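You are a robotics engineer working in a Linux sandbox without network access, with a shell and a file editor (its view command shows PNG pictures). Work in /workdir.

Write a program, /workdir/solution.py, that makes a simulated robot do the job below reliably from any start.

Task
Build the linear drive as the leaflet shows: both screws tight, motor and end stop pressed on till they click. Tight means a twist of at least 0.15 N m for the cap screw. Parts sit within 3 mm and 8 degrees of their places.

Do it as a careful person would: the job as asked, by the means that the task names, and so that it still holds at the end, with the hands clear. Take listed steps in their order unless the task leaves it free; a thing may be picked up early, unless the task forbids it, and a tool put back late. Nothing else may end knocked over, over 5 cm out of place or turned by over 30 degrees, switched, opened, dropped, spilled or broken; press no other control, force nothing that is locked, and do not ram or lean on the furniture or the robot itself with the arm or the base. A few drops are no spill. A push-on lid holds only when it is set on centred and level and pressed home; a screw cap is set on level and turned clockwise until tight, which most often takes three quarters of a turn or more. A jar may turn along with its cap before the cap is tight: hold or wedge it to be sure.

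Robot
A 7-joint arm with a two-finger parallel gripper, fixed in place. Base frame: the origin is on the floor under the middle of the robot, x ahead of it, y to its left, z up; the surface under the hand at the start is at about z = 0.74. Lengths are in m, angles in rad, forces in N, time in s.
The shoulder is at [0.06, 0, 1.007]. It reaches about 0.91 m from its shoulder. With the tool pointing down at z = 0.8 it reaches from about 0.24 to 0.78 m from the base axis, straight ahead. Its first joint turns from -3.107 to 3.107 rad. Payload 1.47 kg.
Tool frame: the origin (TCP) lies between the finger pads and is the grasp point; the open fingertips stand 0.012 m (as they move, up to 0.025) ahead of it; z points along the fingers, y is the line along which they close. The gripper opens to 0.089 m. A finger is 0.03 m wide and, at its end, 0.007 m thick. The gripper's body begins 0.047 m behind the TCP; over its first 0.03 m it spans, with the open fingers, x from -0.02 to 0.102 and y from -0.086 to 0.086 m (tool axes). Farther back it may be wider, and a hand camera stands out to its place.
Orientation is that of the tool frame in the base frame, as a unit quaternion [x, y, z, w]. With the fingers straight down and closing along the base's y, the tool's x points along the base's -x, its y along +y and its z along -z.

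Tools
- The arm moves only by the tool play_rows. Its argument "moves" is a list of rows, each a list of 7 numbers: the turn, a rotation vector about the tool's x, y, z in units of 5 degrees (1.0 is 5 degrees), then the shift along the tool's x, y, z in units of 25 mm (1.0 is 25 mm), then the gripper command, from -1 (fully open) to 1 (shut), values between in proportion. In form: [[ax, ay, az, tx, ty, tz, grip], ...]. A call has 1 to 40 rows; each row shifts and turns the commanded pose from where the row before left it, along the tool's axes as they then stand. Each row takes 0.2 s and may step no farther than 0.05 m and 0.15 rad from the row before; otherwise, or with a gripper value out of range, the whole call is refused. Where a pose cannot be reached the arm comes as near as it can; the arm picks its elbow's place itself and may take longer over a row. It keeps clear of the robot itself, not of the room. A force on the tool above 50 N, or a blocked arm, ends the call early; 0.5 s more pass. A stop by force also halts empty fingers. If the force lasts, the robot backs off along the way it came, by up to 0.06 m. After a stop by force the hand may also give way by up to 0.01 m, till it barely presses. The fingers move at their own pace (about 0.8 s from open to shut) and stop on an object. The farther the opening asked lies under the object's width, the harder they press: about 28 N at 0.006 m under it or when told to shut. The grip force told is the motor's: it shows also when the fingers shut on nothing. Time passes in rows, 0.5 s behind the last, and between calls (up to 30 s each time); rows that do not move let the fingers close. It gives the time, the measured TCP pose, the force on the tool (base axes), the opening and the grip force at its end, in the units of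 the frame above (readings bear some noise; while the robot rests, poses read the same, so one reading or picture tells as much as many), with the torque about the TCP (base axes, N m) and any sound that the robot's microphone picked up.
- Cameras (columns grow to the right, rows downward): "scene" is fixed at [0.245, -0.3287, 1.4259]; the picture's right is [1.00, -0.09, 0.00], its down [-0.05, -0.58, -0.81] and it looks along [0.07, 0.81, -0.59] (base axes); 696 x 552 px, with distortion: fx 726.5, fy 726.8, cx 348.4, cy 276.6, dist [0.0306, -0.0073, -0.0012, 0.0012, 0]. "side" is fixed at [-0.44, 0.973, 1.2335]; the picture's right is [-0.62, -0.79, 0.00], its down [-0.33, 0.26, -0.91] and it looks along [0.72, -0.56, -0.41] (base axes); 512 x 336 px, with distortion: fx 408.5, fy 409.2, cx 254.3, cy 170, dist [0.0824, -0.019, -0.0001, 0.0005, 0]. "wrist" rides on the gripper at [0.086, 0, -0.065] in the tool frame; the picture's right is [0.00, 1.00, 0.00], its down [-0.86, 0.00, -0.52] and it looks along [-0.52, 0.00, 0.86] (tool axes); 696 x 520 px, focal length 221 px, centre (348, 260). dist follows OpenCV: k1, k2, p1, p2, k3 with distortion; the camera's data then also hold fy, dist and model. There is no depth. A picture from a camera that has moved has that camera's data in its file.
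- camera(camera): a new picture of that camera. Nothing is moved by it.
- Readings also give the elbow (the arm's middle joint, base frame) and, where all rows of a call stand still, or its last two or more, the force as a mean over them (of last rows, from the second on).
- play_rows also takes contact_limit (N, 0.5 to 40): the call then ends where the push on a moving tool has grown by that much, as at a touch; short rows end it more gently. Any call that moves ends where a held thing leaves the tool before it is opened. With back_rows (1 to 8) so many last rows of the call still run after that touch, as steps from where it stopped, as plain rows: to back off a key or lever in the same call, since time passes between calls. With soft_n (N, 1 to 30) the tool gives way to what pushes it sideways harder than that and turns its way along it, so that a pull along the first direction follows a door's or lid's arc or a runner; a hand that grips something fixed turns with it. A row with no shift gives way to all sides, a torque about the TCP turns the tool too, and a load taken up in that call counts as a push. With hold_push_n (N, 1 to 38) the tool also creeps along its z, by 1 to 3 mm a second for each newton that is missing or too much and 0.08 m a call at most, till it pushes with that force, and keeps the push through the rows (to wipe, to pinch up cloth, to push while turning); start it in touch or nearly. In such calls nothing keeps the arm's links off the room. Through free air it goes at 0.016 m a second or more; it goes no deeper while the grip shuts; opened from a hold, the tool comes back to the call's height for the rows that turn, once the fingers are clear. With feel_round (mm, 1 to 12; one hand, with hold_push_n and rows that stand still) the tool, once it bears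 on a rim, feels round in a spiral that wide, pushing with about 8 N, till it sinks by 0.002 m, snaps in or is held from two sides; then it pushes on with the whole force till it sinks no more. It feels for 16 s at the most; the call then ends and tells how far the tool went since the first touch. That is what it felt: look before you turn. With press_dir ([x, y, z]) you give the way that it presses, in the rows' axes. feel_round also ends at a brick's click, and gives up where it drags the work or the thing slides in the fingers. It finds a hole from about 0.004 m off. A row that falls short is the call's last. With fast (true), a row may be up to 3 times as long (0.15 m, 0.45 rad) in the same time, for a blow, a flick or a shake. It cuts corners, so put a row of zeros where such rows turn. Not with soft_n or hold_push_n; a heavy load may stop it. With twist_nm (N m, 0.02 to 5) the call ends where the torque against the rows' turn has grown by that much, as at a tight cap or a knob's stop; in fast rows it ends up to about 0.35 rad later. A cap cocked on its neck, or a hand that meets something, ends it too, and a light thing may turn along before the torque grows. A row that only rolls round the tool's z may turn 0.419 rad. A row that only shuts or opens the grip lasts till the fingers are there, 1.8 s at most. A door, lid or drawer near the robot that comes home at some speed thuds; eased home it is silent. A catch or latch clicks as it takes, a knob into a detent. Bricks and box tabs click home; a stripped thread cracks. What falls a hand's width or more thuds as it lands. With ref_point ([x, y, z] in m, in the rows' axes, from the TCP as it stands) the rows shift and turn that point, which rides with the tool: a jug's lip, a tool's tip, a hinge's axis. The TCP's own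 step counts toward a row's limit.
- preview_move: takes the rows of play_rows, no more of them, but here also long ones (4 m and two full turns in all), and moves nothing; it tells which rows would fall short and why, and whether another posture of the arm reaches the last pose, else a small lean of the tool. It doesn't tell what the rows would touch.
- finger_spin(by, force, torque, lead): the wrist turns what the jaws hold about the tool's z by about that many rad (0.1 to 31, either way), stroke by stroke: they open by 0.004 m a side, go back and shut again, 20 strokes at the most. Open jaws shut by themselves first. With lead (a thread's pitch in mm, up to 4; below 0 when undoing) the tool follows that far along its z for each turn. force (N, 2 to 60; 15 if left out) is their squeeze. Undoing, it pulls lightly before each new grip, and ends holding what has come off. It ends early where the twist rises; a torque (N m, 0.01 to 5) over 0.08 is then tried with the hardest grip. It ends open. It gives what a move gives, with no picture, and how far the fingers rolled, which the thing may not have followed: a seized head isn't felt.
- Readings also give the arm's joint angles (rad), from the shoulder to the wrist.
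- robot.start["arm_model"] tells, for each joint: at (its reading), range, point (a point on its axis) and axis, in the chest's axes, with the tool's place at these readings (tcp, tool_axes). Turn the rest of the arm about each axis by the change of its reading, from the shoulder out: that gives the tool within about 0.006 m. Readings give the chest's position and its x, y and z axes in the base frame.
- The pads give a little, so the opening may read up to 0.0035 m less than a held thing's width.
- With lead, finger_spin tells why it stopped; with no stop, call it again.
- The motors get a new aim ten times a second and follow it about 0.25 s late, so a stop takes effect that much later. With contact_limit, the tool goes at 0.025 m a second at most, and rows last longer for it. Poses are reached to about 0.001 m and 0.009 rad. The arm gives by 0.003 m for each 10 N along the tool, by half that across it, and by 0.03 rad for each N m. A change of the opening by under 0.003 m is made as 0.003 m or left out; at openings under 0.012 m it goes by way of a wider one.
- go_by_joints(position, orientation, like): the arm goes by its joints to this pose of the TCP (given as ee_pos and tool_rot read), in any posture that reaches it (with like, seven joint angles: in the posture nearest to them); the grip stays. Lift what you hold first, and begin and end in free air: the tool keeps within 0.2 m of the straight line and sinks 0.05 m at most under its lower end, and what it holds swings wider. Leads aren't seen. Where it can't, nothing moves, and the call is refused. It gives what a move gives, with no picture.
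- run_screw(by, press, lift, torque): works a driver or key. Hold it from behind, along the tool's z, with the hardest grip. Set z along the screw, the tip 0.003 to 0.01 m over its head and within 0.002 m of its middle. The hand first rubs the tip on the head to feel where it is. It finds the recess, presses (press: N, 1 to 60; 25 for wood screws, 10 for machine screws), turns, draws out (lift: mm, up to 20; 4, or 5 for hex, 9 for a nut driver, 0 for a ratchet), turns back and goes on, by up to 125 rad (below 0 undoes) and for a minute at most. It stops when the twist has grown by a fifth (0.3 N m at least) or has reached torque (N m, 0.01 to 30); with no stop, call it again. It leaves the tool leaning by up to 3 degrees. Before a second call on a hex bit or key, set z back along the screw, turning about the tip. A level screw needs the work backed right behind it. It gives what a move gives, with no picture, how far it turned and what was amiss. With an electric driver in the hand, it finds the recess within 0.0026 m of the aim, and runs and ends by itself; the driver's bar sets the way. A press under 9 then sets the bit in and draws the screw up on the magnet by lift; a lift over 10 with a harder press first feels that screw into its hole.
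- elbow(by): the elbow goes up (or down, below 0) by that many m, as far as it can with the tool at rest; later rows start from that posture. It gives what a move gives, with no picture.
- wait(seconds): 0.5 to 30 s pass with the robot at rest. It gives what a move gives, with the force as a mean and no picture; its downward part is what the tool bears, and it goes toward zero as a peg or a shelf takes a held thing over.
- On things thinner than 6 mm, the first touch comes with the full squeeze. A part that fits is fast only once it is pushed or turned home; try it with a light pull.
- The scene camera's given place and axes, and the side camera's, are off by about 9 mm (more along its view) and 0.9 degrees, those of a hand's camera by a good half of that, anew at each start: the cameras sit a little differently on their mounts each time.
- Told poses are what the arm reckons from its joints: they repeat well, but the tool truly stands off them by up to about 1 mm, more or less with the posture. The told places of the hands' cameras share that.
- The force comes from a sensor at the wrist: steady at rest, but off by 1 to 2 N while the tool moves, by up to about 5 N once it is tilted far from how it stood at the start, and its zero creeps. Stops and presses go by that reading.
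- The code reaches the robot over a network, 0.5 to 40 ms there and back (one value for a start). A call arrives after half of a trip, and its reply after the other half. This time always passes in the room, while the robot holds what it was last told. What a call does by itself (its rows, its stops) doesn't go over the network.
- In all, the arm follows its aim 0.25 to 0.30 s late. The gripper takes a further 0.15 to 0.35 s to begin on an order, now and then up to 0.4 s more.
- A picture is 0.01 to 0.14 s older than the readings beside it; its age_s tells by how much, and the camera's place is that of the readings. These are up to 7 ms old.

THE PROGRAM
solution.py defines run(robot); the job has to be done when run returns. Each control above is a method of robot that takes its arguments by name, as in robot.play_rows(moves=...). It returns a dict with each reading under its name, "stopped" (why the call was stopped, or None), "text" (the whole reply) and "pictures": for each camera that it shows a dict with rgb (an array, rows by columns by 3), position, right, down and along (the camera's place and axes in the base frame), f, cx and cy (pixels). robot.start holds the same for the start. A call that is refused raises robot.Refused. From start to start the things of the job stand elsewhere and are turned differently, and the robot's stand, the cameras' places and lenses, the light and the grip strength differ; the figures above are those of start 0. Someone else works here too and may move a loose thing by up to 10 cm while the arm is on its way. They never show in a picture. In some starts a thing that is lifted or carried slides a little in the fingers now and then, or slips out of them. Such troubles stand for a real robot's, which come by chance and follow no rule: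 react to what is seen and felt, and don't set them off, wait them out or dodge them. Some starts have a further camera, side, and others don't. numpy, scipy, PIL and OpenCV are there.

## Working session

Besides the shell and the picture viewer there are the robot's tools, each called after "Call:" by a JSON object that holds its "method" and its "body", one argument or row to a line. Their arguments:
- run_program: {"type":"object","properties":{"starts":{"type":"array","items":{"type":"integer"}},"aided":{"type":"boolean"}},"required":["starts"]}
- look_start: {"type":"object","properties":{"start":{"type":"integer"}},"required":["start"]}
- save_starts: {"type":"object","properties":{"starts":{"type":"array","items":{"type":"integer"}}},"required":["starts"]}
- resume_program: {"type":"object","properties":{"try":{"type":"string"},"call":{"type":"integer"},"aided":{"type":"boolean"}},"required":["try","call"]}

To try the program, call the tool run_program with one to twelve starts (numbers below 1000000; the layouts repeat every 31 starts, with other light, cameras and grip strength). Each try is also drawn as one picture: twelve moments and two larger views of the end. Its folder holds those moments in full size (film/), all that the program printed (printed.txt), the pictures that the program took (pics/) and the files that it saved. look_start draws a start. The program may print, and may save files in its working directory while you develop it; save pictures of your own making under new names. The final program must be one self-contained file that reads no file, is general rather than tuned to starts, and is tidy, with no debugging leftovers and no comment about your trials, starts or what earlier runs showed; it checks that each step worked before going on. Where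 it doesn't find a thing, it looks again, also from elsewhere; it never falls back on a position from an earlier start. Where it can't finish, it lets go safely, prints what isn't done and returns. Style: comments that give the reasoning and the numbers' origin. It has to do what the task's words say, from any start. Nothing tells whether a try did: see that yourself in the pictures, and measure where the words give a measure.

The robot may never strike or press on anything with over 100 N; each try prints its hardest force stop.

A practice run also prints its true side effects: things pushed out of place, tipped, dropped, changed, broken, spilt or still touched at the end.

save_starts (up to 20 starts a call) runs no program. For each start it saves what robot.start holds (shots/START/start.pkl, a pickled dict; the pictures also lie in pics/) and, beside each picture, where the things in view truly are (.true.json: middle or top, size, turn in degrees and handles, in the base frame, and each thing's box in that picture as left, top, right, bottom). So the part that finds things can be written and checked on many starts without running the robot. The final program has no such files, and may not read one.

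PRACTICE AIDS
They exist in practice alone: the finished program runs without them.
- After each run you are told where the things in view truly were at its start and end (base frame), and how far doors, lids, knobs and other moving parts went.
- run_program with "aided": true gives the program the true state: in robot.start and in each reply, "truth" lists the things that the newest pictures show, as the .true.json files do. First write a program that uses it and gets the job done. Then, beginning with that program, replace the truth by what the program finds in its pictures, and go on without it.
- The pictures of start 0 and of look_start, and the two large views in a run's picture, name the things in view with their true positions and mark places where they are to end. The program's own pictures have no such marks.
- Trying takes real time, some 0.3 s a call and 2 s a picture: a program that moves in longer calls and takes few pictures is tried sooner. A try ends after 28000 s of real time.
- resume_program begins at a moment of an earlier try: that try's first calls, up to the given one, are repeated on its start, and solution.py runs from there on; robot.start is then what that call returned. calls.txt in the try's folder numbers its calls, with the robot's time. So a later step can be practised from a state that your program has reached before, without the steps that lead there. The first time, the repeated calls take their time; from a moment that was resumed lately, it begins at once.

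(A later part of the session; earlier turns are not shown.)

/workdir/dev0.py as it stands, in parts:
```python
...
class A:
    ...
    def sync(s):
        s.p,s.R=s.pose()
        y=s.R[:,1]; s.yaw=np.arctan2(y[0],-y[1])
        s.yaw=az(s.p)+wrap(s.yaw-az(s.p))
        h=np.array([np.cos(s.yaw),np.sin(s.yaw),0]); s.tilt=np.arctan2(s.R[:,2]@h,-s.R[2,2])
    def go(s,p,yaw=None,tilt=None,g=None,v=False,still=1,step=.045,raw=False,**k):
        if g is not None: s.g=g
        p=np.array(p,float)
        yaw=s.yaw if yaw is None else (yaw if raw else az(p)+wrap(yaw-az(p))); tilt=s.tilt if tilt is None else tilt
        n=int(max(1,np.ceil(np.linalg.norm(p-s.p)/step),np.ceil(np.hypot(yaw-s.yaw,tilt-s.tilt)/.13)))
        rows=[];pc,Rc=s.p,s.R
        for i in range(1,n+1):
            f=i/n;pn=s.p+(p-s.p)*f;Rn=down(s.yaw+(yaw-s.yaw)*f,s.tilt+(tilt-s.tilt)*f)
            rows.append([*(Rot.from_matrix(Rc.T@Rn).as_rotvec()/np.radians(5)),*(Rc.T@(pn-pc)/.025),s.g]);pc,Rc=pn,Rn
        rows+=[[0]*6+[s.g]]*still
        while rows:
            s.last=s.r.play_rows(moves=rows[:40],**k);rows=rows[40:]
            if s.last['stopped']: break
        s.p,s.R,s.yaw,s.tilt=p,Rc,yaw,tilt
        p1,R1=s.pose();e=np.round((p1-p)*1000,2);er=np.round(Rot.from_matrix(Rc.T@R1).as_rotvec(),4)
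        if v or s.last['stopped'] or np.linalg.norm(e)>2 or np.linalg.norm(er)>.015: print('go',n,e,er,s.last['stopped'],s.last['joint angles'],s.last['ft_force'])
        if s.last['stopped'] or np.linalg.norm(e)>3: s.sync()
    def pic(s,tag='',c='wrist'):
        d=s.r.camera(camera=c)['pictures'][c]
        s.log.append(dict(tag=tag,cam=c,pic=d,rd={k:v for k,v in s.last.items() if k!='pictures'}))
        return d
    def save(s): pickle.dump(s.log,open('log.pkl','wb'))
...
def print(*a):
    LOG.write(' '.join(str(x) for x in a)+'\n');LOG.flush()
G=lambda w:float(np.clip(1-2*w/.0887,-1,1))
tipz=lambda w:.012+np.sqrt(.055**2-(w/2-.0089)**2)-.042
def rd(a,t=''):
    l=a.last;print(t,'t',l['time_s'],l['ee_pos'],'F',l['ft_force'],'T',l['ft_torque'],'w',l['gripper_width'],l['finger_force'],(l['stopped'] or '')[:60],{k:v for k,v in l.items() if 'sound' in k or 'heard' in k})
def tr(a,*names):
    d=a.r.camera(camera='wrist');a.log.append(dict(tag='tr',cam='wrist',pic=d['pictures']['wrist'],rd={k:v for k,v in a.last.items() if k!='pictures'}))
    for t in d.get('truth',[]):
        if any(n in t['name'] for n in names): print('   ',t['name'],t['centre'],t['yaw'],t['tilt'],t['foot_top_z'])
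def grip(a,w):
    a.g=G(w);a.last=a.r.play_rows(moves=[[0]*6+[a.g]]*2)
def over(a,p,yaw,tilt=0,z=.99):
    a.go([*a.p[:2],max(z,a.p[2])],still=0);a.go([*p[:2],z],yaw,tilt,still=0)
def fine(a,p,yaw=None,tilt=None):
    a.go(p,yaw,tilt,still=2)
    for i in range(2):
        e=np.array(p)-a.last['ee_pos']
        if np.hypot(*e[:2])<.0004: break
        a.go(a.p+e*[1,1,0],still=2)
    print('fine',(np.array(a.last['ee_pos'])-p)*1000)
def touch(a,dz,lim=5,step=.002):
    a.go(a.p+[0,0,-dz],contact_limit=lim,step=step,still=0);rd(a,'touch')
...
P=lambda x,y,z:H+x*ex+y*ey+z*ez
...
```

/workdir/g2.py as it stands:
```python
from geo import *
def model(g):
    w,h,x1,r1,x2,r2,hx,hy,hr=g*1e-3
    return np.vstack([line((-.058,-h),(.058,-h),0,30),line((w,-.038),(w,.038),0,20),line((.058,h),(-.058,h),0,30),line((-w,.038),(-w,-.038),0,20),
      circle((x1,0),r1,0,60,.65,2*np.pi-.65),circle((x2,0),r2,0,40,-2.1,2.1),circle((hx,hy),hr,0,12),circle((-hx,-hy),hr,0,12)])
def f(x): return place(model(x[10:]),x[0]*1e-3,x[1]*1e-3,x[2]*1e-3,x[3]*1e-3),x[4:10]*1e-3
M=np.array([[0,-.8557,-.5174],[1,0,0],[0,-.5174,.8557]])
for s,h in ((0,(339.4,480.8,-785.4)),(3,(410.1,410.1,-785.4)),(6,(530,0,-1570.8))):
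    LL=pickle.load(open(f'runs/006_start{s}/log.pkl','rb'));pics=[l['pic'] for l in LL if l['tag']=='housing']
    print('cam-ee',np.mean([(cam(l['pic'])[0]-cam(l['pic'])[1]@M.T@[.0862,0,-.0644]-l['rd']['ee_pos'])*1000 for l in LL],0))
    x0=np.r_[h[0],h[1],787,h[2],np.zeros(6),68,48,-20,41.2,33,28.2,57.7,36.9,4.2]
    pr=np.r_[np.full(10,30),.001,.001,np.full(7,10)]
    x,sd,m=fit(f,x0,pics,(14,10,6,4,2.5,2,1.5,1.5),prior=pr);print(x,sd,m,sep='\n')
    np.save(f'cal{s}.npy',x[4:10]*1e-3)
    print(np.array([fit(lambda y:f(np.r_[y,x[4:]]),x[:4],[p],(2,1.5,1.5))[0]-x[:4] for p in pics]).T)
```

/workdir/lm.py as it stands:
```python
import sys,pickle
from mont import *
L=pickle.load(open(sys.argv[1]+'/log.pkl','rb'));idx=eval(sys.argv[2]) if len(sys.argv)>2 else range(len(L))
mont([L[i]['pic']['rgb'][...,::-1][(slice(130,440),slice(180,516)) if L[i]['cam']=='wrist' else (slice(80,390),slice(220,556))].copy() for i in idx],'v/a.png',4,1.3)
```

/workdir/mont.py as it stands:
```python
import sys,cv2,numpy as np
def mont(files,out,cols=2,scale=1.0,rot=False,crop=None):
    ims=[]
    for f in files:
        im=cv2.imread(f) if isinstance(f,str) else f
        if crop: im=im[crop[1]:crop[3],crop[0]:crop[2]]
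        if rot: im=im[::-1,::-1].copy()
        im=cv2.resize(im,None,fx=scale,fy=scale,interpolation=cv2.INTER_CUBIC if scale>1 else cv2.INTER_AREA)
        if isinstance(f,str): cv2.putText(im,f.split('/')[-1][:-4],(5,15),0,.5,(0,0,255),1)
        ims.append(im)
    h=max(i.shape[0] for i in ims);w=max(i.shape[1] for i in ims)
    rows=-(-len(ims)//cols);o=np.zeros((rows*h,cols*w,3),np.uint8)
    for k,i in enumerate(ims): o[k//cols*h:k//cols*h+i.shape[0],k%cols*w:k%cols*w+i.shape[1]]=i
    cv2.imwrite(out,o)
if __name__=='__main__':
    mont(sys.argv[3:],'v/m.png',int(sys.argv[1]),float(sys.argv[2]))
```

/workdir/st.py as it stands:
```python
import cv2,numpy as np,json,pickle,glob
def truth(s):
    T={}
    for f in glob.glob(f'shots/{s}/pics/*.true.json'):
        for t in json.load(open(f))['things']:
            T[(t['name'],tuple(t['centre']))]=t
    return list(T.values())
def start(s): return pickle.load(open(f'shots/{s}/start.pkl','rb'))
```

```bash
cd /workdir; cut -c1-400 runs/019_start0/log.txt; python lm.py runs/019_start0 "[0,1,3,4,5,7,8,9,11,12,13]"
```

```text
fine [-0.5102 -0.027  -0.4434]
at t 427.8 [0.5752, 0.4237, 0.7709] F [-0.1, 0.4, -0.1] T [-0.05, -0.03, 0.01] w 0.0527 0.1  {}
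gripped t 429.9 [0.5751, 0.4236, 0.7711] F [-0.4, 0.4, -0.1] T [-0.04, -0.07, -0.03] w 0.04 27.5  {}
lifted t 431.0 [0.5757, 0.4229, 0.8108] F [-0.7, 0.4, -0.5] T [-0.07, -0.1, -0.06] w 0.04 27.2  {}
    green nut carriage [0.576, 0.433, 0.797] -151.0 0 [0.78, 0.814]
fine [ 0.2962  0.1724 -0.8434]
    green nut carriage [0.326, 0.495, 0.957] 135.0 0 [0.94, 0.974]
 t 448.6 [0.3158, 0.4927, 0.9316] F [-0.8, -0.2, -0.6] T [0.02, -0.11, 0.0] w 0.04 27.5  {}
    green nut carriage [0.326, 0.495, 0.917] 135.0 0 [0.9, 0.934]
 t 451.4 [0.3152, 0.4919, 0.8816] F [-0.4, -0.3, -0.7] T [0.03, -0.09, 0.01] w 0.04 27.2  {}
fine [-0.1038  0.1724  0.1566]
    bronze half nut [0.331, 0.5, 0.831] 46.0 0 [0.818, 0.844]
    bronze half nut [0.321, 0.49, 0.831] -134.0 0 [0.818, 0.844]
    green nut carriage [0.325, 0.495, 0.868] 135.0 0 [0.85, 0.885]
go 19 [-0.2   0.97  3.76] [0.0023 0.0018 0.0044] stopped in row 19: the force on the tool changed by as much as was asked; the commanded pose now lies on the row's line, as far along as the tool got [1.098, 0.302, 0.124, 2.142, -1.166, 0.618, -1.227] [-0.9, -0.1, 0.5]
touch t 457.2 [0.3151, 0.4928, 0.8493] F [-0.9, -0.1, 0.5] T [-0.02, -0.12, -0.03] w 0.04 27.3 stopped in row 19: the force on the tool changed by as much  {}
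    bronze half nut [0.331, 0.5, 0.831] 45.0 0 [0.818, 0.844]
    bronze half nut [0.32, 0.49, 0.831] -134.0 0 [0.818, 0.844]
    green nut carriage [0.325, 0.495, 0.835] 135.0 0 [0.818, 0.852]
    green nut carriage [0.325, 0.495, 0.835] 135.0 0 [0.818, 0.852]
 t 462.0 [0.2794, 0.483, 0.8969] F [-0.8, -0.2, -0.2] T [0.04, -0.12, 0.0] w 0.0521 0.0  {}
    green nut carriage [0.325, 0.495, 0.835] 135.0 0 [0.818, 0.852]
fine [ 0.3    -0.65   -0.1557]
at t 480.1 [0.4478, 0.4982, 0.8139] F [-0.3, 0.5, 0.0] T [-0.08, -0.04, 0.0] w 0.0487 0.0  {}
gripped t 482.2 [0.4476, 0.4983, 0.8139] F [-0.4, 0.3, -0.2] T [-0.04, -0.06, 0.0] w 0.0372 27.4  {}
lifted t 483.3 [0.4476, 0.498, 0.8537] F [-0.6, 0.2, -2.8] T [-0.03, -0.11, 0.01] w 0.0372 27.8  {}
    black motor [0.447, 0.498, 0.818] 179.0 0 [0.78, 0.856]
fine [ 0.1276  0.1224 -0.3   ]
    black motor [0.363, 0.457, 0.854] 179.0 0 [0.816, 0.892]
go 21 [-0.27 -0.08  2.3 ] [-0.0029  0.0034 -0.004 ] stopped in row 21: the force on the tool changed by as much as was asked; the commanded pose now lies on the row's line, as far along as the tool got [1.356, 0.421, -0.412, 1.869, 0.208, 0.897, 1.627] [-0.5, -0.2, -2.0]
touch t 493.0 [0.3628, 0.4573, 0.8523] F [-0.5, -0.2, -2.0] T [0.02, -0.1, 0.01] w 0.0372 28.0 stopped in row 21: the force on the tool changed by as much  {}
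    black motor [0.363, 0.457, 0.816] 179.0 0 [0.778, 0.854]
{'stopped': None, 'time_s': 496.6, 'ee_pos': [0.3636, 0.4577, 0.8507], 'tool_rot': [0.925, -0.38, 0.0, 0.0], 'ft_force': [-6.2, -9.1, 24.1], 'mean force': [-5.68, -7.63, 20.29], 'ft_torque': [-0.35, 0.26, 0.04], 'gripper_width': 0.0372, 'finger_force': 27.2, "joints allow a turn about the tool's z of": [1.92, -5.411], 'heard': 'snap'}
.0006, 1.0]]
heard: snap
    black motor [0.363, 0.458, 0.815] 179.0 0 [0.777, 0.853]
```

View /workdir/v/a.png

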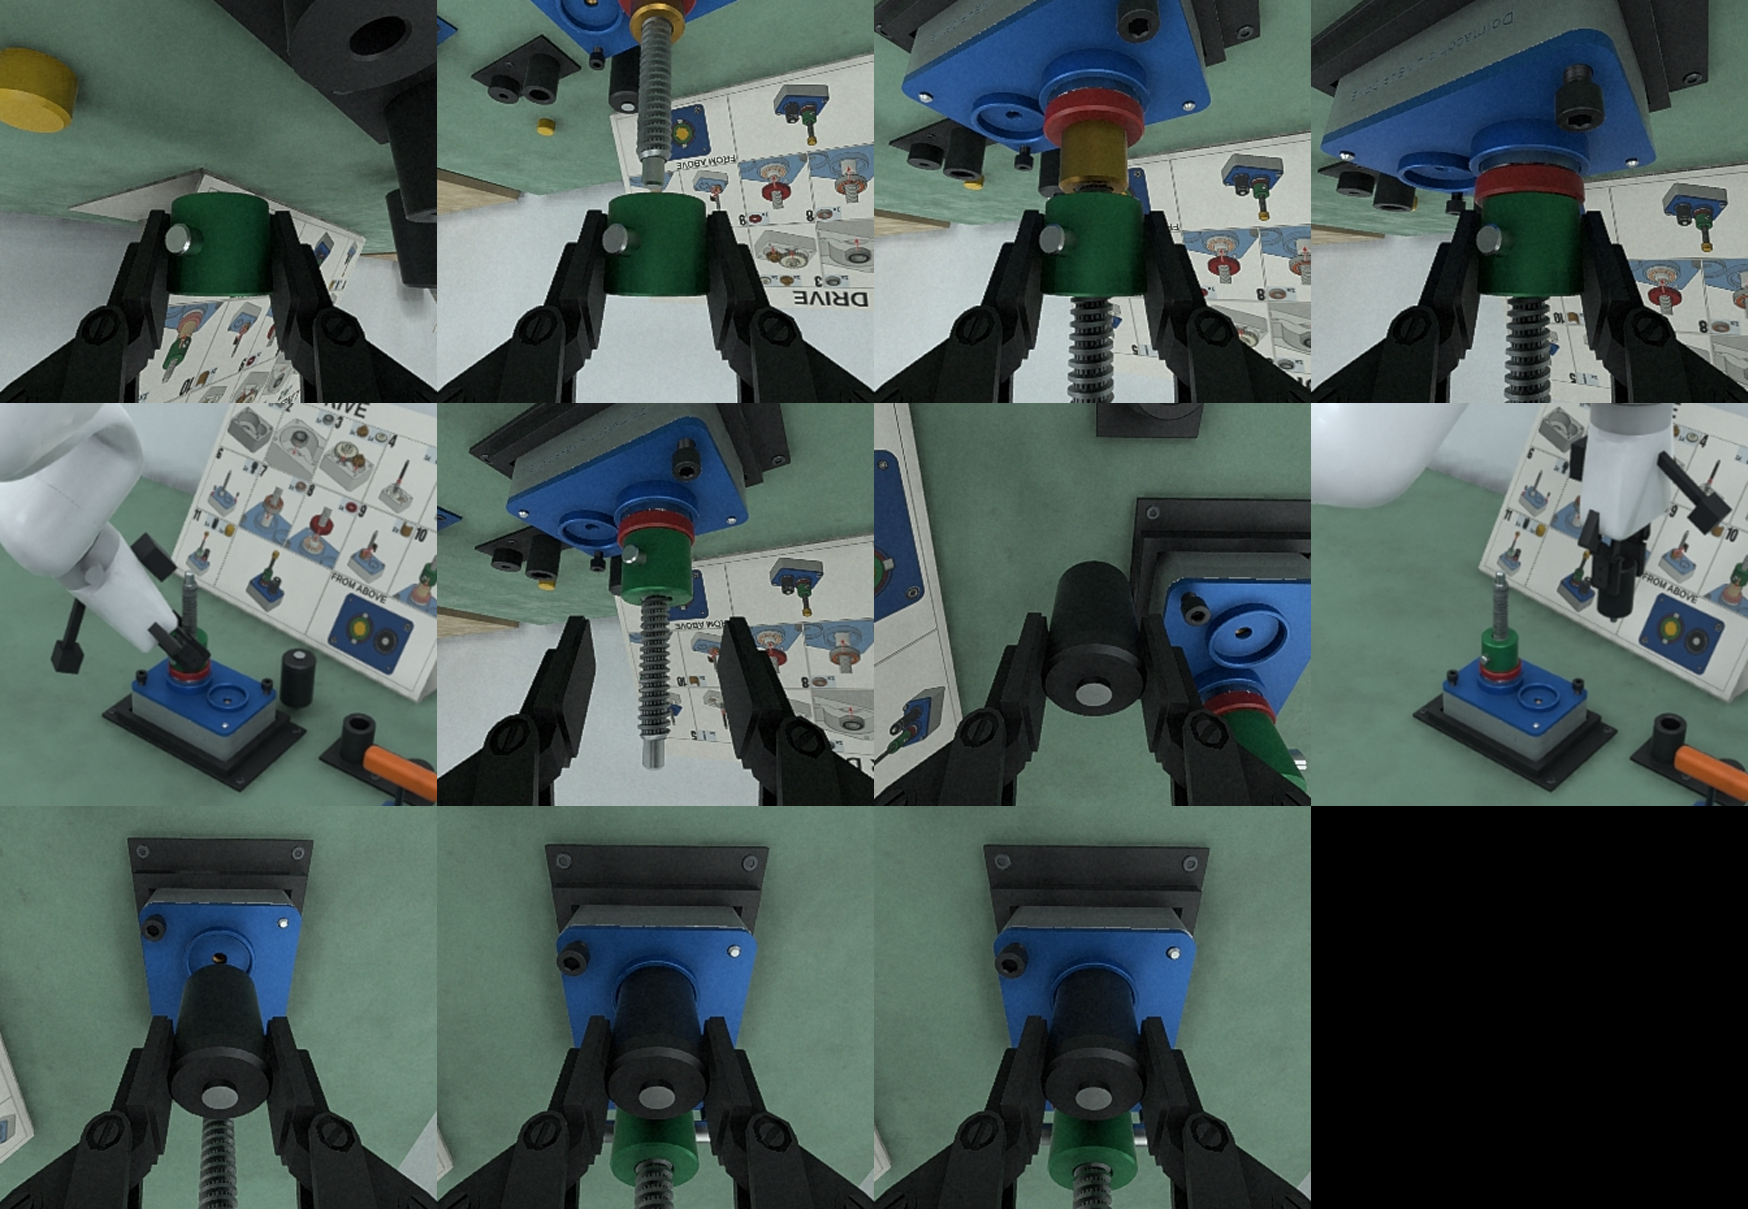

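```bash
cd /workdir; tail -1 runs/019_start0/calls.txt
cat > solution.py <<'EOF'
import sys; sys.path.insert(0,'/workdir')
from dev0 import *
def show(a): print({k:v for k,v in a.last.items() if k not in('text','truth','elbow','chest position','chest axes','joint angles','pictures')});print(a.last['text'][a.last['text'].find('chest axes')+65:])
def run(robot):
    a=A.__new__(A);a.r=robot;a.log=[];a.g=G(.03);a.last=robot.wait(seconds=.5);a.sync();r=np.radians
    off=np.array([.0006,0,0]);S=P(-.02,0,0)+off
    a.go(a.p+[0,0,.001],contact_limit=30);rd(a);grip(a,.05);a.go(a.p+[0,0,.14]);tr(a,'motor')
    a.go([.55,.38,.98]);a.go([.641,.40,.88],r(30))
    c=(.641,.400);p=np.array([*c,.745+tipz(.026)]);a.g=G(.04);fine(a,p+[0,0,.025]);a.go(a.p-[0,0,.025],contact_limit=4);grip(a,.015);rd(a);a.go(a.p+[0,0,.1]);tr(a,'stop')
    a.go([.55,.38,.99]);over(a,S,r(45),0,z=.99);fine(a,S+[0,0,p[2]-.74+.937]);tr(a,'stop','spindle');touch(a,.03,4,.002);tr(a,'stop','spindle')
    a.last=robot.play_rows(moves=[[0]*6+[a.g]]*15,hold_push_n=20);show(a);a.sync();tr(a,'stop','spindle')
    a.last=robot.play_rows(moves=[[0]*6+[a.g]]*15,hold_push_n=28);show(a);a.sync();tr(a,'stop','spindle')
    a.last=robot.play_rows(moves=[[0]*6+[a.g]]*10,hold_push_n=1);show(a);a.sync()
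    grip(a,.04);a.go(a.p+[0,0,.06]);tr(a,'stop','spindle');a.go(a.p+[-.05,-.1,0],r(225),r(-20));a.pic('s','scene');tr(a)
    a.save()
EOF
```

```text
329 496.6 s camera
```

Call:
{"method": "resume_program", "body": {
  "try": "runs/019_start0",
  "call": 329,
  "aided": true
}}

```text
start 0: the program ran to its end; ended at 539 s after 31 calls; force stops 0; side effects: none; picture: runs/020_start0/film.png
truly, at the start (base frame, m): small black ball bearing middle [0.001, 0.637, 0.745], turned -68.0 degrees; white gear wheel middle [0.156, 0.513, 0.751], turned -1.0 degrees; brass pinion middle [0.182, 0.39, 0.752], turned -76.0 degrees; short threaded spindle middle [0.495, 0.41, 0.835], turned -45.0 degrees; blue housing cover middle [0.13, 0.697, 0.748], turned -103.0 degrees; large orange ball bearing middle [0.077, 0.569, 0.746], turned -134.0 degrees; red buffer ring middle [0.274, 0.251, 0.745], turned 35.0 degrees; bronze half nut middle [0.097, 0.397, 0.753], turned 125.0 degrees; bronze half nut middle [0.269, 0.409, 0.753], turned -129.0 degrees; green nut carriage middle [0.576, 0.434, 0.757], turned -151.0 degrees; cap screw middle [0.384, 0.613, 0.75], turned 138.0 degrees; cap screw middle [0.509, 0.488, 0.75], turned -147.0 degrees; yellow end stop middle [0.641, 0.4, 0.749], turned -142.0 degrees; black motor middle [0.448, 0.499, 0.778], turned 179.0 degrees; gear housing middle [0.339, 0.481, 0.77], turned -45.0 degrees; tee handled hex key middle [0.495, 0.276, 0.798], turned -45.0 degrees
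truly, at the end (base frame, m): short threaded spindle middle [0.327, 0.495, 0.842], turned -42.0 degrees; blue housing cover middle [0.34, 0.481, 0.795], turned -45.0 degrees; large orange ball bearing middle [0.326, 0.495, 0.802], turned -158.0 degrees; red buffer ring middle [0.326, 0.495, 0.813], turned 87.0 degrees; bronze half nut middle [0.331, 0.501, 0.831], turned 46.0 degrees; bronze half nut middle [0.321, 0.49, 0.831], turned -134.0 degrees; green nut carriage middle [0.326, 0.495, 0.835], turned 135.0 degrees; cap screw middle [0.407, 0.466, 0.797], turned 161.0 degrees; cap screw middle [0.274, 0.495, 0.797], turned -67.0 degrees; yellow end stop middle [0.328, 0.496, 0.929], turned -128.0 degrees; black motor middle [0.364, 0.458, 0.815], turned 179.0 degrees; gear housing middle [0.34, 0.481, 0.77], turned -45.0 degrees; tee handled hex key middle [0.495, 0.275, 0.798], turned -45.0 degrees; leaflet middle [0.533, 0.717, 0.873], turned -52.0 degrees
```

```bash
cd /workdir; cut -c1-450 runs/020_start0/log.txt
```

```text
 t 498.6 [0.3638, 0.4575, 0.8509] F [-5.9, -7.5, 21.6] T [-0.33, 0.15, 0.03] w 0.0372 27.8  {}
go 4 [ -1.   -0.7 -14.8] [-0.0008 -0.0018  0.    ] None [1.347, 0.278, -0.414, 1.688, 0.119, 1.203, 1.684] [-0.4, -0.2, -0.2]
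    black motor [0.364, 0.458, 0.815] 180.0 0 [0.777, 0.853]
fine [-0.3    0.1    0.153]
 t 512.7 [0.6412, 0.4, 0.7695] F [-0.4, 0.1, 0.2] T [-0.02, -0.07, 0.0] w 0.0257 27.6  {}
    yellow end stop [0.639, 0.399, 0.849] -142.0 0 [0.84, 0.858]
fine [ 0.1921 -0.0421 -0.947 ]
    short threaded spindle [0.326, 0.495, 0.842] -41.0 1 [0.751, 0.932]
    yellow end stop [0.326, 0.494, 0.945] -127.0 0 [0.936, 0.955]
go 16 [ 1.49  0.26 22.05] [-0.0045  0.0003 -0.0005] stopped in row 7: the force on the tool changed by as much as was asked; the commanded pose now lies on the row's line, as far along as the tool got [1.129, 0.318, -0.061, 1.658, 0.017, 1.168, 0.276] [-0.1, 0.6, 0.3]
touch t 521.1 [0.3273, 0.4949, 0.9589] F [-0.1, 0.6, 0.3] T [-0.11, -0.06, 0.0] w 0.0257 28.0 stopped in row 7: the force on the tool changed by as much a {}
    short threaded spindle [0.326, 0.495, 0.842] -41.0 1 [0.751, 0.932]
    yellow end stop [0.327, 0.494, 0.938] -127.0 0 [0.929, 0.947]
{'stopped': None, 'time_s': 524.7, 'ee_pos': [0.3286, 0.4979, 0.9489], 'tool_rot': [0.924, 0.383, 0.008, -0.005], 'ft_force': [-0.3, -1.0, 20.8], 'mean force': [-0.28, -0.47, 15.81], 'ft_torque': [-0.09, -0.02, 0.0], 'gripper_width': 0.0257, 'finger_force': 27.9, "joints allow a turn about the tool's z of": [2.967, -3.491], 'heard': 'snap'}
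.0004, 1.0]]
heard: snap
    short threaded spindle [0.327, 0.496, 0.841] -42.0 1 [0.751, 0.932]
    yellow end stop [0.328, 0.498, 0.929] -127.0 1 [0.919, 0.938]
{'stopped': None, 'time_s': 528.3, 'ee_pos': [0.3296, 0.4987, 0.9277], 'tool_rot': [0.923, 0.384, 0.01, -0.007], 'ft_force': [-0.2, -0.1, 22.9], 'mean force': [-0.76, -0.9, 22.37], 'ft_torque': [-0.06, 0.0, 0.04], 'gripper_width': 0.0251, 'finger_force': 26.9, "joints allow a turn about the tool's z of": [2.967, -3.491]}
.0004, 1.0]]
    short threaded spindle [0.327, 0.496, 0.841] -42.0 1 [0.751, 0.932]
    yellow end stop [0.329, 0.498, 0.928] -128.0 1 [0.919, 0.938]
{'stopped': None, 'time_s': 530.9, 'ee_pos': [0.3268, 0.4943, 0.927], 'tool_rot': [0.924, 0.384, 0.001, -0.002], 'ft_force': [-0.3, 1.4, 0.5], 'mean force': [0.08, 1.6, 4.2], 'ft_torque': [0.2, -0.03, 0.0], 'gripper_width': 0.0251, 'finger_force': 27.6, "joints allow a turn about the tool's z of": [2.967, -3.491]}

    short threaded spindle [0.327, 0.495, 0.842] -42.0 1 [0.751, 0.932]
    yellow end stop [0.328, 0.496, 0.929] -128.0 1 [0.919, 0.938]
```

View /workdir/runs/020_start0/film.png

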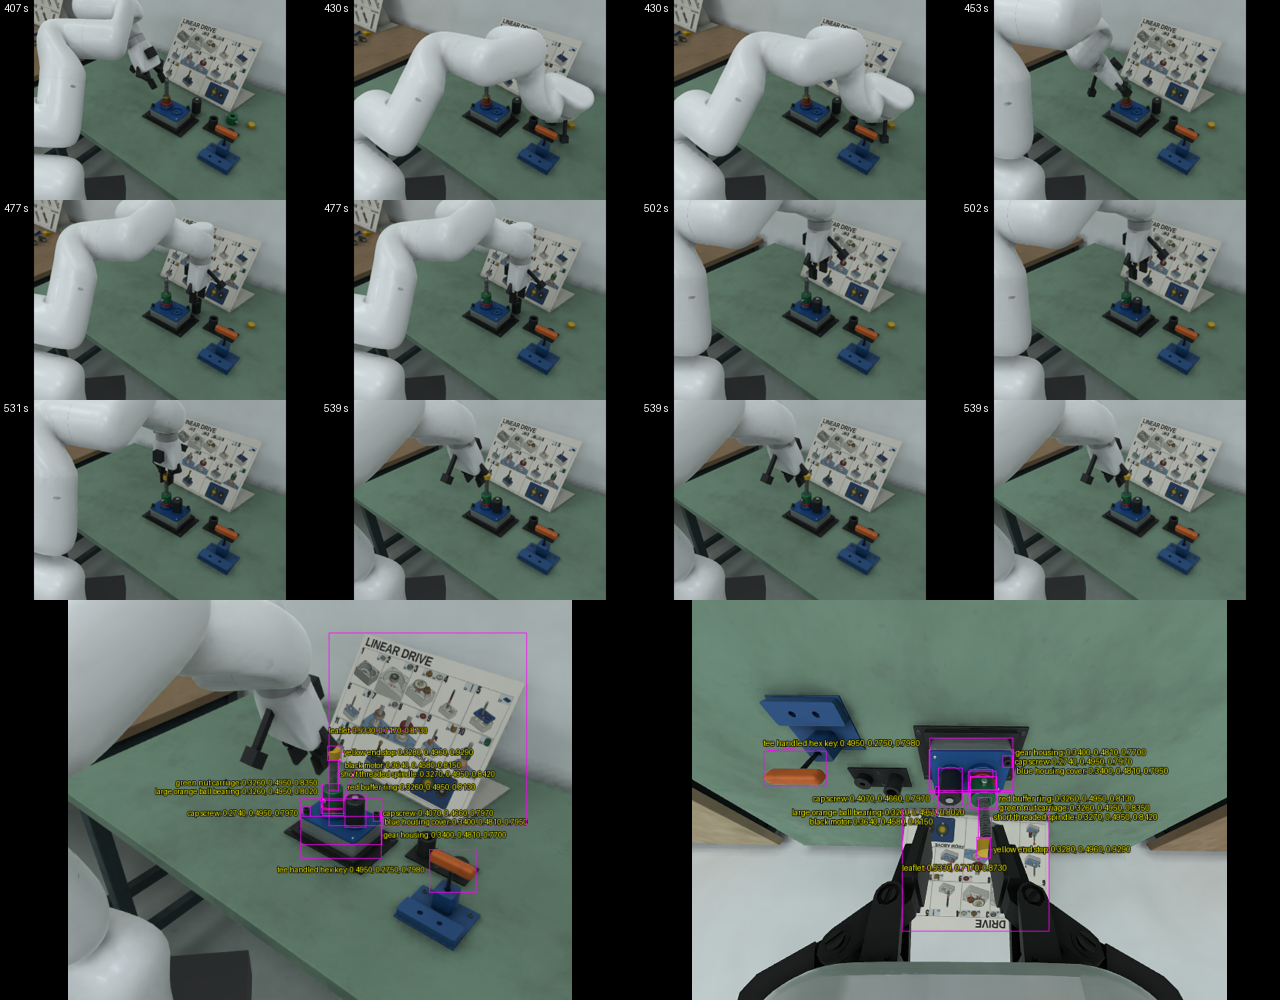

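```bash
cd /workdir
python - <<'EOF'
from st import *
np.set_printoptions(precision=4,suppress=True,linewidth=200)
s=start(0)
for k,v in s.items():
    if k not in('pictures','text'): print(k,v)
for i in range(31):
    s=start(i);T=truth(i)
    h=[t for t in T if 'housing' in t['name'] and 'gear' in t['name']];l=[t for t in T if 'leaflet' in t['name']];sp=[t for t in T if 'spindle' in t['name']]
    print(i,s['ee_pos'],s['tool_rot'],s['chest position'],[(t['centre'][:2],t['yaw']) for t in h or sp],[(t['centre'],t['yaw']) for t in l])
EOF
```

```text
stopped None
time_s 0.0
ee_pos [0.201, 0.3245, 1.0155]
tool_rot [0.0, 1.0, 0.0, 0.0]
ft_force [0.0, 0.0, 0.0]
ft_torque [0.0, 0.0, 0.0]
gripper_width 0.0887
finger_force 0.1
joint angles [1.182, -0.421, -0.017, 2.309, -0.007, 1.253, -1.974]
elbow [0.0341, -0.0671, 1.296]
chest position [0.0001, -0.0001, 1.0069]
chest axes [[1.0, 0.0, 0.0], [0.0, 1.0, 0.0], [0.0, 0.0, 1.0]]
arm_model {'at': [1.18124, -0.42028, -0.0171, 2.30942, -0.00716, 1.25262, -1.97362], 'range': [[-3.05433, 3.05433], [-2.02458, 2.05949], [-3.05433, 3.05433], [-0.05236, 3.15905], [-3.05433, 3.05433], [-1.65806, 3.10669], [-3.05433, 3.05433]], 'point': [[0.06, 0.0, 0.0], [0.06, 0.0, 0.0], [0.0146, -0.1106, 0.2675], [0.0336, -0.0666, 0.2889], [0.1712, 0.2548, 0.2553], [0.1712, 0.2548, 0.2553], [0.201, 0.3246, 0.1583]], 'axis': [[0.0, 0.0, 1.0], [-0.9251, 0.3798, 0.0], [-0.1549, -0.3774, 0.913], [-0.919, 0.3942, 0.007], [0.3723, 0.8737, -0.3131], [-0.9199, 0.3921, 0.0003], [-0.0003, -0.0002, -1.0]], 'slides': [False, False, False, False, False, False, False], 'tcp': [0.2009, 0.3246, 0.0085], 'tool_axes': [[-1.0, 0.0001, 0.0003], [0.0001, 1.0, -0.0002], [-0.0003, -0.0002, -1.0]]}
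0 [0.201, 0.3245, 1.0155] [0.0, 1.0, 0.0, 0.0] [0.0001, -0.0001, 1.0069] [([0.339, 0.481], -45.0)] []
1 [0.3964, -0.0332, 1.1017] [0.0, 1.0, 0.0, 0.0] [-0.0, -0.0001, 1.007] [([0.566, 0.41], -45.0)] []
2 [0.3769, 0.1077, 1.0967] [0.0, 1.0, 0.0, 0.001] [-0.0001, -0.0, 1.007] [([0.495, 0.41], -45.0)] []
3 [0.4565, 0.0748, 1.0043] [0.0, 1.0, 0.0, 0.0] [-0.0001, -0.0001, 1.0069] [([0.41, 0.41], -45.0)] []
4 [0.3778, 0.3776, 1.0738] [-0.001, 1.0, 0.0, 0.0] [0.0001, -0.0001, 1.007] [([0.41, 0.481], -45.0)] []
5 [0.4112, 0.3407, 1.0371] [0.0, 1.0, 0.0, 0.0] [0.0001, -0.0001, 1.0069] [([0.339, 0.481], -45.0)] []
6 [0.3941, -0.2849, 1.0598] [0.0, 1.0, 0.0, 0.0] [-0.0, -0.0, 1.007] [([0.53, 0.0], -90.0)] []
7 [0.3085, 0.2802, 0.9995] [0.0, 1.0, 0.0, 0.0] [-0.0001, -0.0, 1.0069] [([0.304, 0.516], -45.0)] []
8 [0.157, 0.3443, 1.0583] [0.0, 1.0, 0.0, 0.0] [-0.0001, 0.0, 1.0069] [([0.375, 0.445], -45.0)] []
9 [0.0069, 0.408, 1.0728] [0.0, 1.0, -0.001, 0.0] [-0.0001, 0.0, 1.007] [([0.495, 0.41], -45.0)] []
10 [0.1965, 0.3622, 1.0093] [0.0, 1.0, 0.001, 0.0] [0.0001, -0.0, 1.007] [([0.375, 0.445], -45.0)] []
11 [0.2537, 0.4342, 1.0146] [0.0, 1.0, 0.0, 0.0] [-0.0002, -0.0001, 1.0069] [([0.445, 0.516], -45.0)] []
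12 [0.0066, 0.4382, 1.0312] [0.0, 1.0, -0.001, 0.0] [0.0, -0.0, 1.007] [([0.304, 0.516], -45.0)] []
13 [0.1425, 0.4128, 1.0672] [0.0, 1.0, 0.0, 0.0] [-0.0001, -0.0001, 1.0071] [([0.339, 0.552], -45.0)] []
14 [0.0561, 0.3975, 1.0729] [0.0, 1.0, 0.0, 0.0] [0.0001, 0.0, 1.007] [([0.304, 0.587], -45.0)] []
15 [0.1781, 0.3167, 1.0222] [0.0, 1.0, 0.0, 0.0] [0.0001, -0.0, 1.0069] [([0.375, 0.445], -45.0)] []
16 [0.0007, 0.4609, 1.028] [-0.001, 1.0, 0.0, 0.0] [-0.0, 0.0, 1.007] [([0.566, 0.41], -45.0)] []
17 [0.2987, 0.4104, 1.0168] [0.0, 1.0, 0.0, 0.0] [0.0001, 0.0001, 1.0071] [([0.53, 0.2], -90.0)] []
18 [0.1904, 0.4876, 1.0972] [0.002, 1.0, 0.001, 0.0] [0.0001, -0.0, 1.007] [([0.269, 0.552], -45.0)] []
19 [0.4353, 0.2723, 1.1003] [0.0, 1.0, 0.0, 0.0] [-0.0002, 0.0001, 1.007] [([0.63, 0.2], -90.0)] []
20 [0.1711, 0.475, 1.0094] [0.0, 1.0, 0.0, 0.0] [-0.0, 0.0001, 1.0071] [([0.375, 0.516], -45.0)] []
21 [0.4522, 0.0964, 1.0688] [-0.001, 1.0, -0.001, 0.0] [-0.0, 0.0, 1.0069] [([0.53, 0.05], -90.0)] []
22 [0.2608, 0.4313, 1.0473] [-0.001, 1.0, 0.0, 0.0] [0.0001, 0.0001, 1.007] [([0.53, 0.3], -90.0)] []
23 [0.3727, 0.2553, 1.0708] [0.0, 1.0, -0.001, 0.0] [0.0003, -0.0, 1.0068] [([0.339, 0.481], -45.0)] []
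24 [0.4268, -0.0276, 1.066] [0.0, 1.0, 0.0, 0.0] [0.0001, -0.0001, 1.0067] [([0.601, 0.375], -45.0)] []
25 [0.4098, 0.2426, 1.053] [0.0, 1.0, 0.0, 0.0] [-0.0, 0.0001, 1.007] [([0.339, 0.481], -45.0)] []
26 [0.4208, 0.2543, 1.0633] [0.0, 1.0, 0.0, 0.0] [-0.0001, 0.0002, 1.007] [([0.41, 0.481], -45.0)] []
27 [0.428, 0.2467, 1.0678] [0.001, 1.0, 0.0, 0.001] [-0.0001, 0.0001, 1.0069] [([0.41, 0.481], -45.0)] []
28 [0.0043, 0.4646, 1.0152] [0.0, 1.0, 0.0, 0.0] [-0.0, -0.0, 1.007] [([0.339, 0.481], -45.0)] []
29 [0.4085, 0.1046, 1.1026] [0.0, 1.0, 0.001, 0.001] [0.0002, 0.0, 1.0071] [([0.53, 0.15], -90.0)] []
30 [0.4017, 0.3379, 1.0464] [0.0, 1.0, 0.0, 0.0] [0.0001, -0.0, 1.007] [([0.339, 0.481], -45.0)] []
```

```bash
cd /workdir; python - <<'EOF'
from mont import *
mont([f'shots/{i}/pics/000_scene.png' for i in (1,6,7,9,11,14,16,19,22,24,29,30)],'v/a.png',4,.68)
EOF
ls shots/1/pics
```

```text
000_scene.json
000_scene.png
000_scene.true.json
000_side.json
000_side.png
000_side.true.json
000_wrist.json
000_wrist.png
000_wrist.true.json
```

View /workdir/v/a.png

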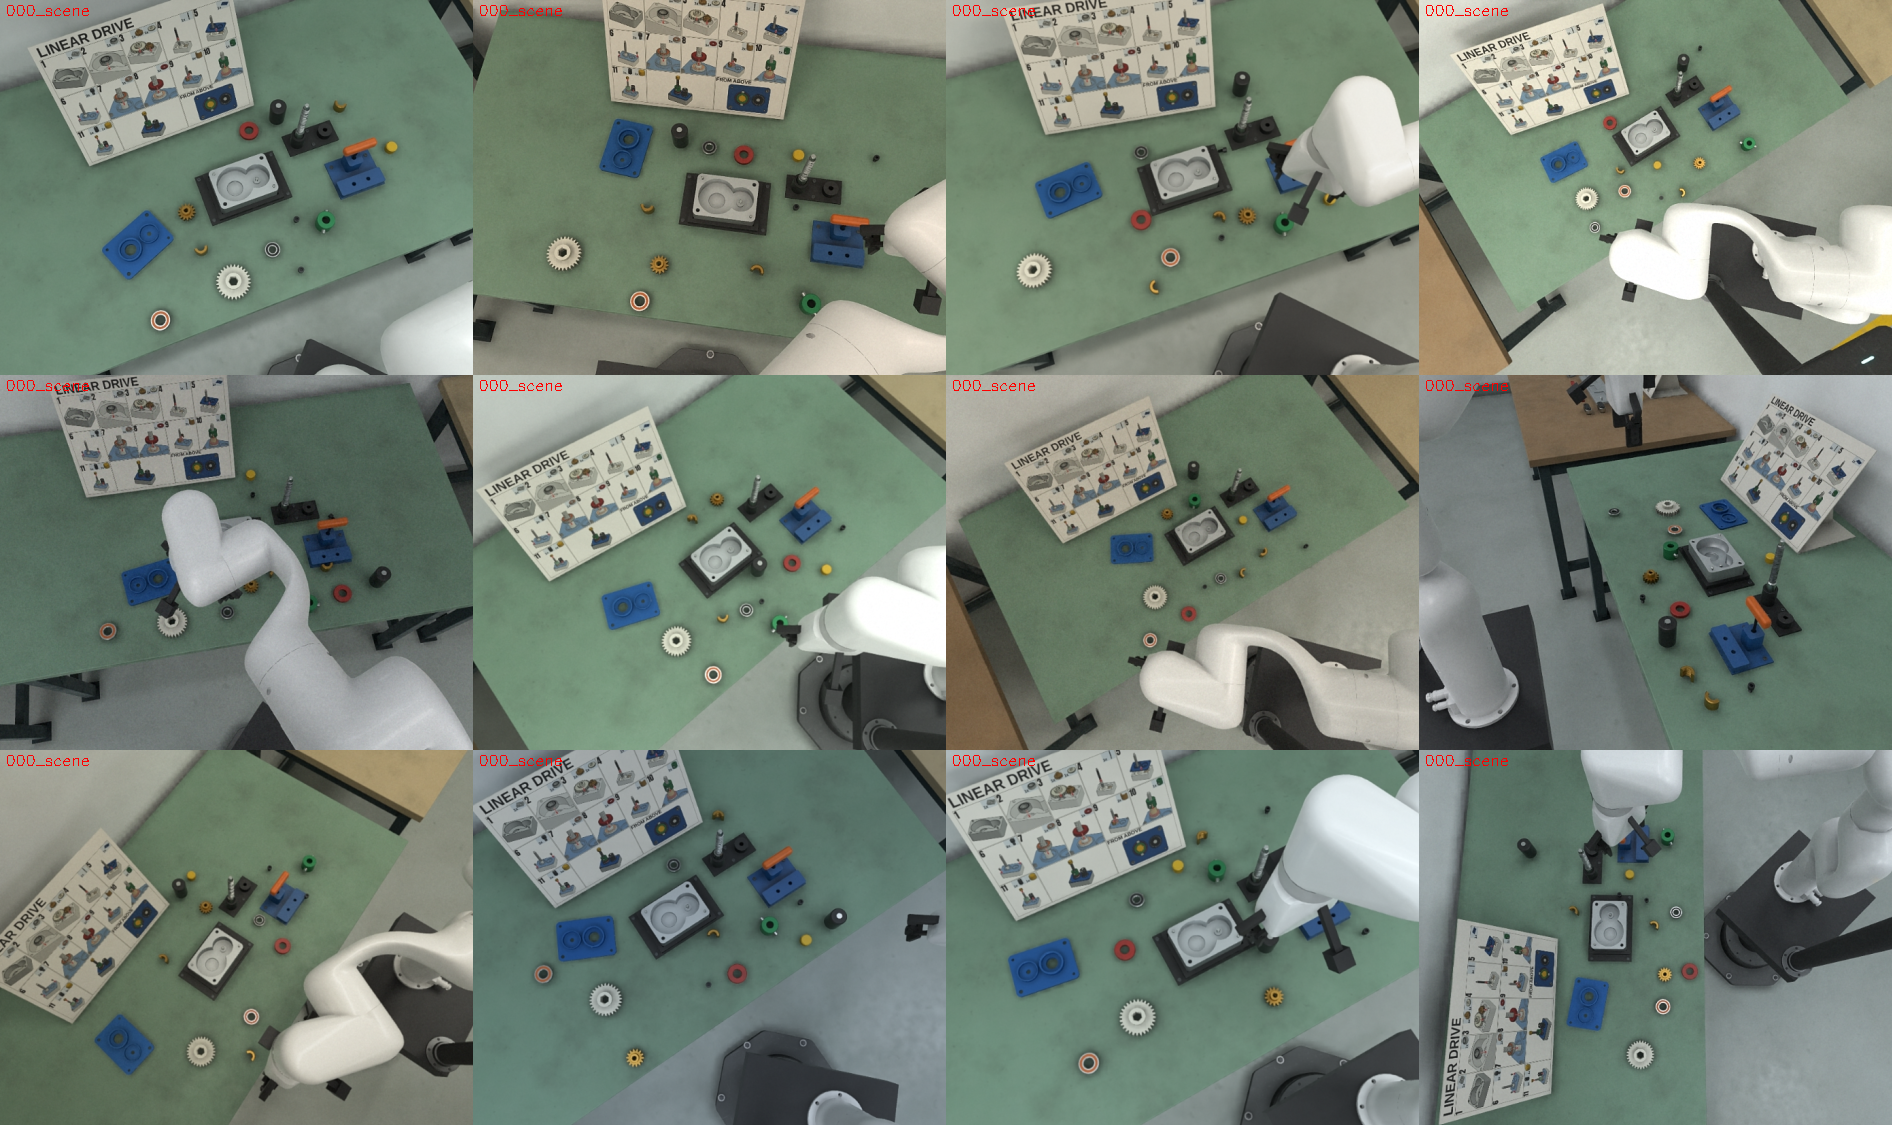

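```bash
cd /workdir; df -h . | tail -1; ls runs/020_start0/pics | head -5; cat runs/020_start0/pics/$(ls runs/020_start0/pics | grep json | head -1); python - <<'EOF'
from st import *
from scipy.spatial.transform import Rotation as Rot
np.set_printoptions(precision=4,suppress=True,linewidth=200)
for i in range(0,31,3):
    s=start(i);p=s['pictures']['wrist'];R=Rot.from_quat(s['tool_rot']).as_matrix()
    print(i,R.T@(np.array(p['position'])-s['ee_pos']),R.T@p['along'],R.T@p['right'],{k:v for k,v in p.items() if k not in('rgb','position','right','down','along')},p['rgb'].shape)
print({(t['name'],t['foot_top_z'][0],t['tilt']) for i in range(31) for t in truth(i)})
EOF
```

```text
/dev/vda        252G  2.1G   80G   3% /
382_wrist.json
382_wrist.png
388_wrist.json
388_wrist.png
396_wrist.json
{"position": [0.4252, 0.3976, 0.9153], "right": [-0.7033, -0.7109, -0.0001], "down": [-0.6087, 0.6022, 0.5165], "along": [-0.3671, 0.3633, -0.8563], "f": 220.8, "cx": 348.0, "cy": 260.0, "age_s": 0.038}0 [ 0.0861  0.0007 -0.0643] [-0.5172 -0.0003  0.8558] [0.0003 1.     0.0006] {'f': 220.8, 'cx': 348.0, 'cy': 260.0, 'age_s': 0.045} (520, 696, 3)
3 [ 0.0866 -0.0008 -0.0645] [-0.5175 -0.0006  0.8557] [-0.0002  1.      0.0006] {'f': 220.8, 'cx': 348.0, 'cy': 260.0, 'age_s': 0.041} (520, 696, 3)
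6 [ 0.0871 -0.0006 -0.0643] [-0.5152  0.0001  0.857 ] [ 0.      1.     -0.0001] {'f': 220.8, 'cx': 348.0, 'cy': 260.0, 'age_s': 0.04} (520, 696, 3)
9 [ 0.0867 -0.0007 -0.0641] [-0.5186  0.0009  0.855 ] [-0.0006  1.     -0.0015] {'f': 220.8, 'cx': 348.0, 'cy': 260.0, 'age_s': 0.044} (520, 696, 3)
12 [ 0.087   0.0004 -0.0646] [-0.517  -0.0006  0.8559] [0.0022 1.     0.0019] {'f': 220.8, 'cx': 348.0, 'cy': 260.0, 'age_s': 0.018} (520, 696, 3)
15 [ 0.0862 -0.0008 -0.0647] [-0.5172 -0.0023  0.856 ] [-0.0009  1.      0.0021] {'f': 220.8, 'cx': 348.0, 'cy': 260.0, 'age_s': 0.041} (520, 696, 3)
18 [ 0.0869 -0.     -0.0646] [-0.5166  0.0002  0.8563] [-0.0002  1.     -0.0003] {'f': 220.8, 'cx': 348.0, 'cy': 260.0, 'age_s': 0.083} (520, 696, 3)
21 [ 0.0864 -0.0008 -0.0645] [-0.5174 -0.0007  0.8557] [-0.0017  1.     -0.0002] {'f': 220.8, 'cx': 348.0, 'cy': 260.0, 'age_s': 0.031} (520, 696, 3)
24 [ 0.0866 -0.0003 -0.0644] [-0.5171 -0.0012  0.8559] [-0.0004  1.      0.0012] {'f': 220.8, 'cx': 348.0, 'cy': 260.0, 'age_s': 0.037} (520, 696, 3)
27 [ 0.087  -0.0006 -0.0645] [-0.5178  0.0005  0.8555] [-0.0003  1.     -0.0008] {'f': 220.8, 'cx': 348.0, 'cy': 260.0, 'age_s': 0.02} (520, 696, 3)
30 [ 0.0872  0.     -0.0643] [-0.5162 -0.0003  0.8565] [0.0009 1.     0.0009] {'f': 220.8, 'cx': 348.0, 'cy': 260.0, 'age_s': 0.04} (520, 696, 3)
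{('black motor', 0.74, 0), ('red buffer ring', 0.74, 0), ('cap screw', 0.738, 89), ('short threaded spindle', 0.745, 0), ('gear housing', 0.745, 0), ('bronze half nut', 0.74, 0), ('brass pinion', 0.74, 0), ('white gear wheel', 0.74, 0), ('small black ball bearing', 0.74, 0), ('cap screw', 0.74, 0), ('green nut carriage', 0.74, 0), ('cap screw', 0.735, 75), ('cap screw', 0.745, 0), ('yellow end stop', 0.74, 0), ('large orange ball bearing', 0.74, 0), ('tee handled hex key', 0.744, 0), ('blue housing cover', 0.74, 0), ('cap screw', 0.746, 3)}
```

```bash
cd /workdir; cat runs/006_start0/solution.py; python g2.py
```

```text
import sys; sys.path.insert(0,'/workdir')
from dev0 import *
def run(robot):
    a=A(robot)
    T={t['name']:t for t in robot.start['truth']}
    sp=T['short threaded spindle'];ya=np.radians(sp['yaw'])
    ex=np.array([np.cos(ya),np.sin(ya),0]);ey=np.array([-np.sin(ya),np.cos(ya),0]);ez=np.array([0,0,1.])
    H=np.array(sp['centre'])-.16*ex-.06*ey;H[2]=0
    P=lambda x,y,z:H+x*ex+y*ey+z*ez
    a.g=1
    a.go(P(0,0,1.0),ya+np.pi,0)
    for x,y,z,yaw,t in [(0,0,.95,180,0),(.03,0,.845,180,0),(-.01,0,.85,180,-.5),(0.0,-.04,.85,130,0),(0,-.03,.86,90,.45),(0,-.04,.845,90,0),(-.06,-.04,.86,90,0),(.05,-.06,.86,90,0),(-.04,0,.86,0,0),(-.03,0,.86,0,.35),(-.03,0,.87,0,-.4),(-.03,0.03,.86,-50,0)]:
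        a.go(P(x,y,z),ya+np.radians(yaw),t,still=2);a.pic('housing')
    a.go(P(0,-.02,.88),ya+np.pi/2,0)
    for g in (-1,-.5,0,.3,.6,.8,1):
        a.go(a.p,g=g,still=3);a.pic('grip');print(g,a.last['gripper_width'],a.last['finger_force'])
    a.go(P(.028,-.04,.83),ya+np.pi/2,0,still=2);print(a.last['ft_force'])
    a.go(P(.028,-.04,.80),contact_limit=4,step=.002);print(a.last['text'])
    a.go(P(.028,-.04,.88));a.save()
cam-ee [ 0.348  0.828 -0.063]
[ 339.705  481.323  786.463 -786.021   -0.701   -0.659    1.294   -7.798    1.684   -6.894   68.      48.     -20.085   41.184   32.922   28.111   57.319   36.896    4.165]
[0.011 0.012 0.049 0.354 0.04  0.063 0.043 0.305 0.247 0.246 0.    0.    0.025 0.016 0.038 0.021 0.038 0.034 0.023]
0.20101400229349992
[[-0.102  0.05  -0.02   0.003  0.06  -0.04  -0.084 -0.144  0.021  0.079  0.118  0.097]
 [-0.053  0.072 -0.012  0.046 -0.008  0.068  0.189 -0.037 -0.239  0.084 -0.145  0.3  ]
 [-0.104  0.227  0.102  0.008  0.216  0.143  0.223 -0.243 -0.287 -0.122 -0.036 -0.271]
 [ 0.334 -0.125 -0.076  0.51   1.587  0.724 -0.33   0.312 -1.008 -0.005 -1.672  0.721]]
cam-ee [-0.523 -0.567 -0.055]
[ 409.659  409.325  787.55  -787.312   -4.596    1.035   -0.213   -5.339    4.295    5.415   68.      48.     -20.174   41.11    32.715   28.028   57.374   36.922    4.053]
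[0.014 0.015 0.056 0.402 0.043 0.072 0.049 0.361 0.268 0.272 0.    0.    0.028 0.017 0.041 0.022 0.036 0.032 0.021]
0.23039772728478086
[[-0.386 -0.253  0.096  0.124  0.052  0.193 -0.137 -0.054 -0.302 -0.111  0.343 -0.128]
 [ 0.111  0.113 -0.178 -0.036  0.001  0.014  0.101 -0.067  0.173  0.081 -0.225  0.313]
 [ 0.169  0.058 -0.091  0.433  0.206  0.065  0.018 -0.102 -0.164  0.128  0.048 -0.201]
 [ 0.508  0.229 -1.102  0.956 -0.779  1.106 -0.509  0.384 -0.251  0.037 -0.646  1.257]]
cam-ee [-0.771 -0.466 -0.036]
[  528.789    -0.486   786.773 -1571.188     4.487     5.249   -12.21      5.072    -9.315    -8.511    68.       48.      -24.945    43.529    32.986    27.983    59.93     40.011     7.497]
[0.01  0.014 0.051 0.411 0.06  0.079 0.039 0.359 0.337 0.332 0.    0.    0.061 0.045 0.038 0.022 0.067 0.055 0.036]
0.21594176472119253
[[-0.282  0.042  0.035 -0.04  -0.124  0.089  0.151 -0.069  0.113 -0.012 -0.012 -0.056]
 [ 0.259 -0.245 -0.028  0.062  0.11  -0.025  0.229 -0.103  0.081 -0.091  0.047  0.011]
 [ 0.396 -0.189 -0.007  0.1    0.266  0.142  0.41  -0.162 -0.13   0.26  -0.191  0.02 ]
 [ 1.043 -0.343  0.417  0.764 -0.451  0.328  0.001  0.875 -0.653  0.208 -0.644  0.029]]
```

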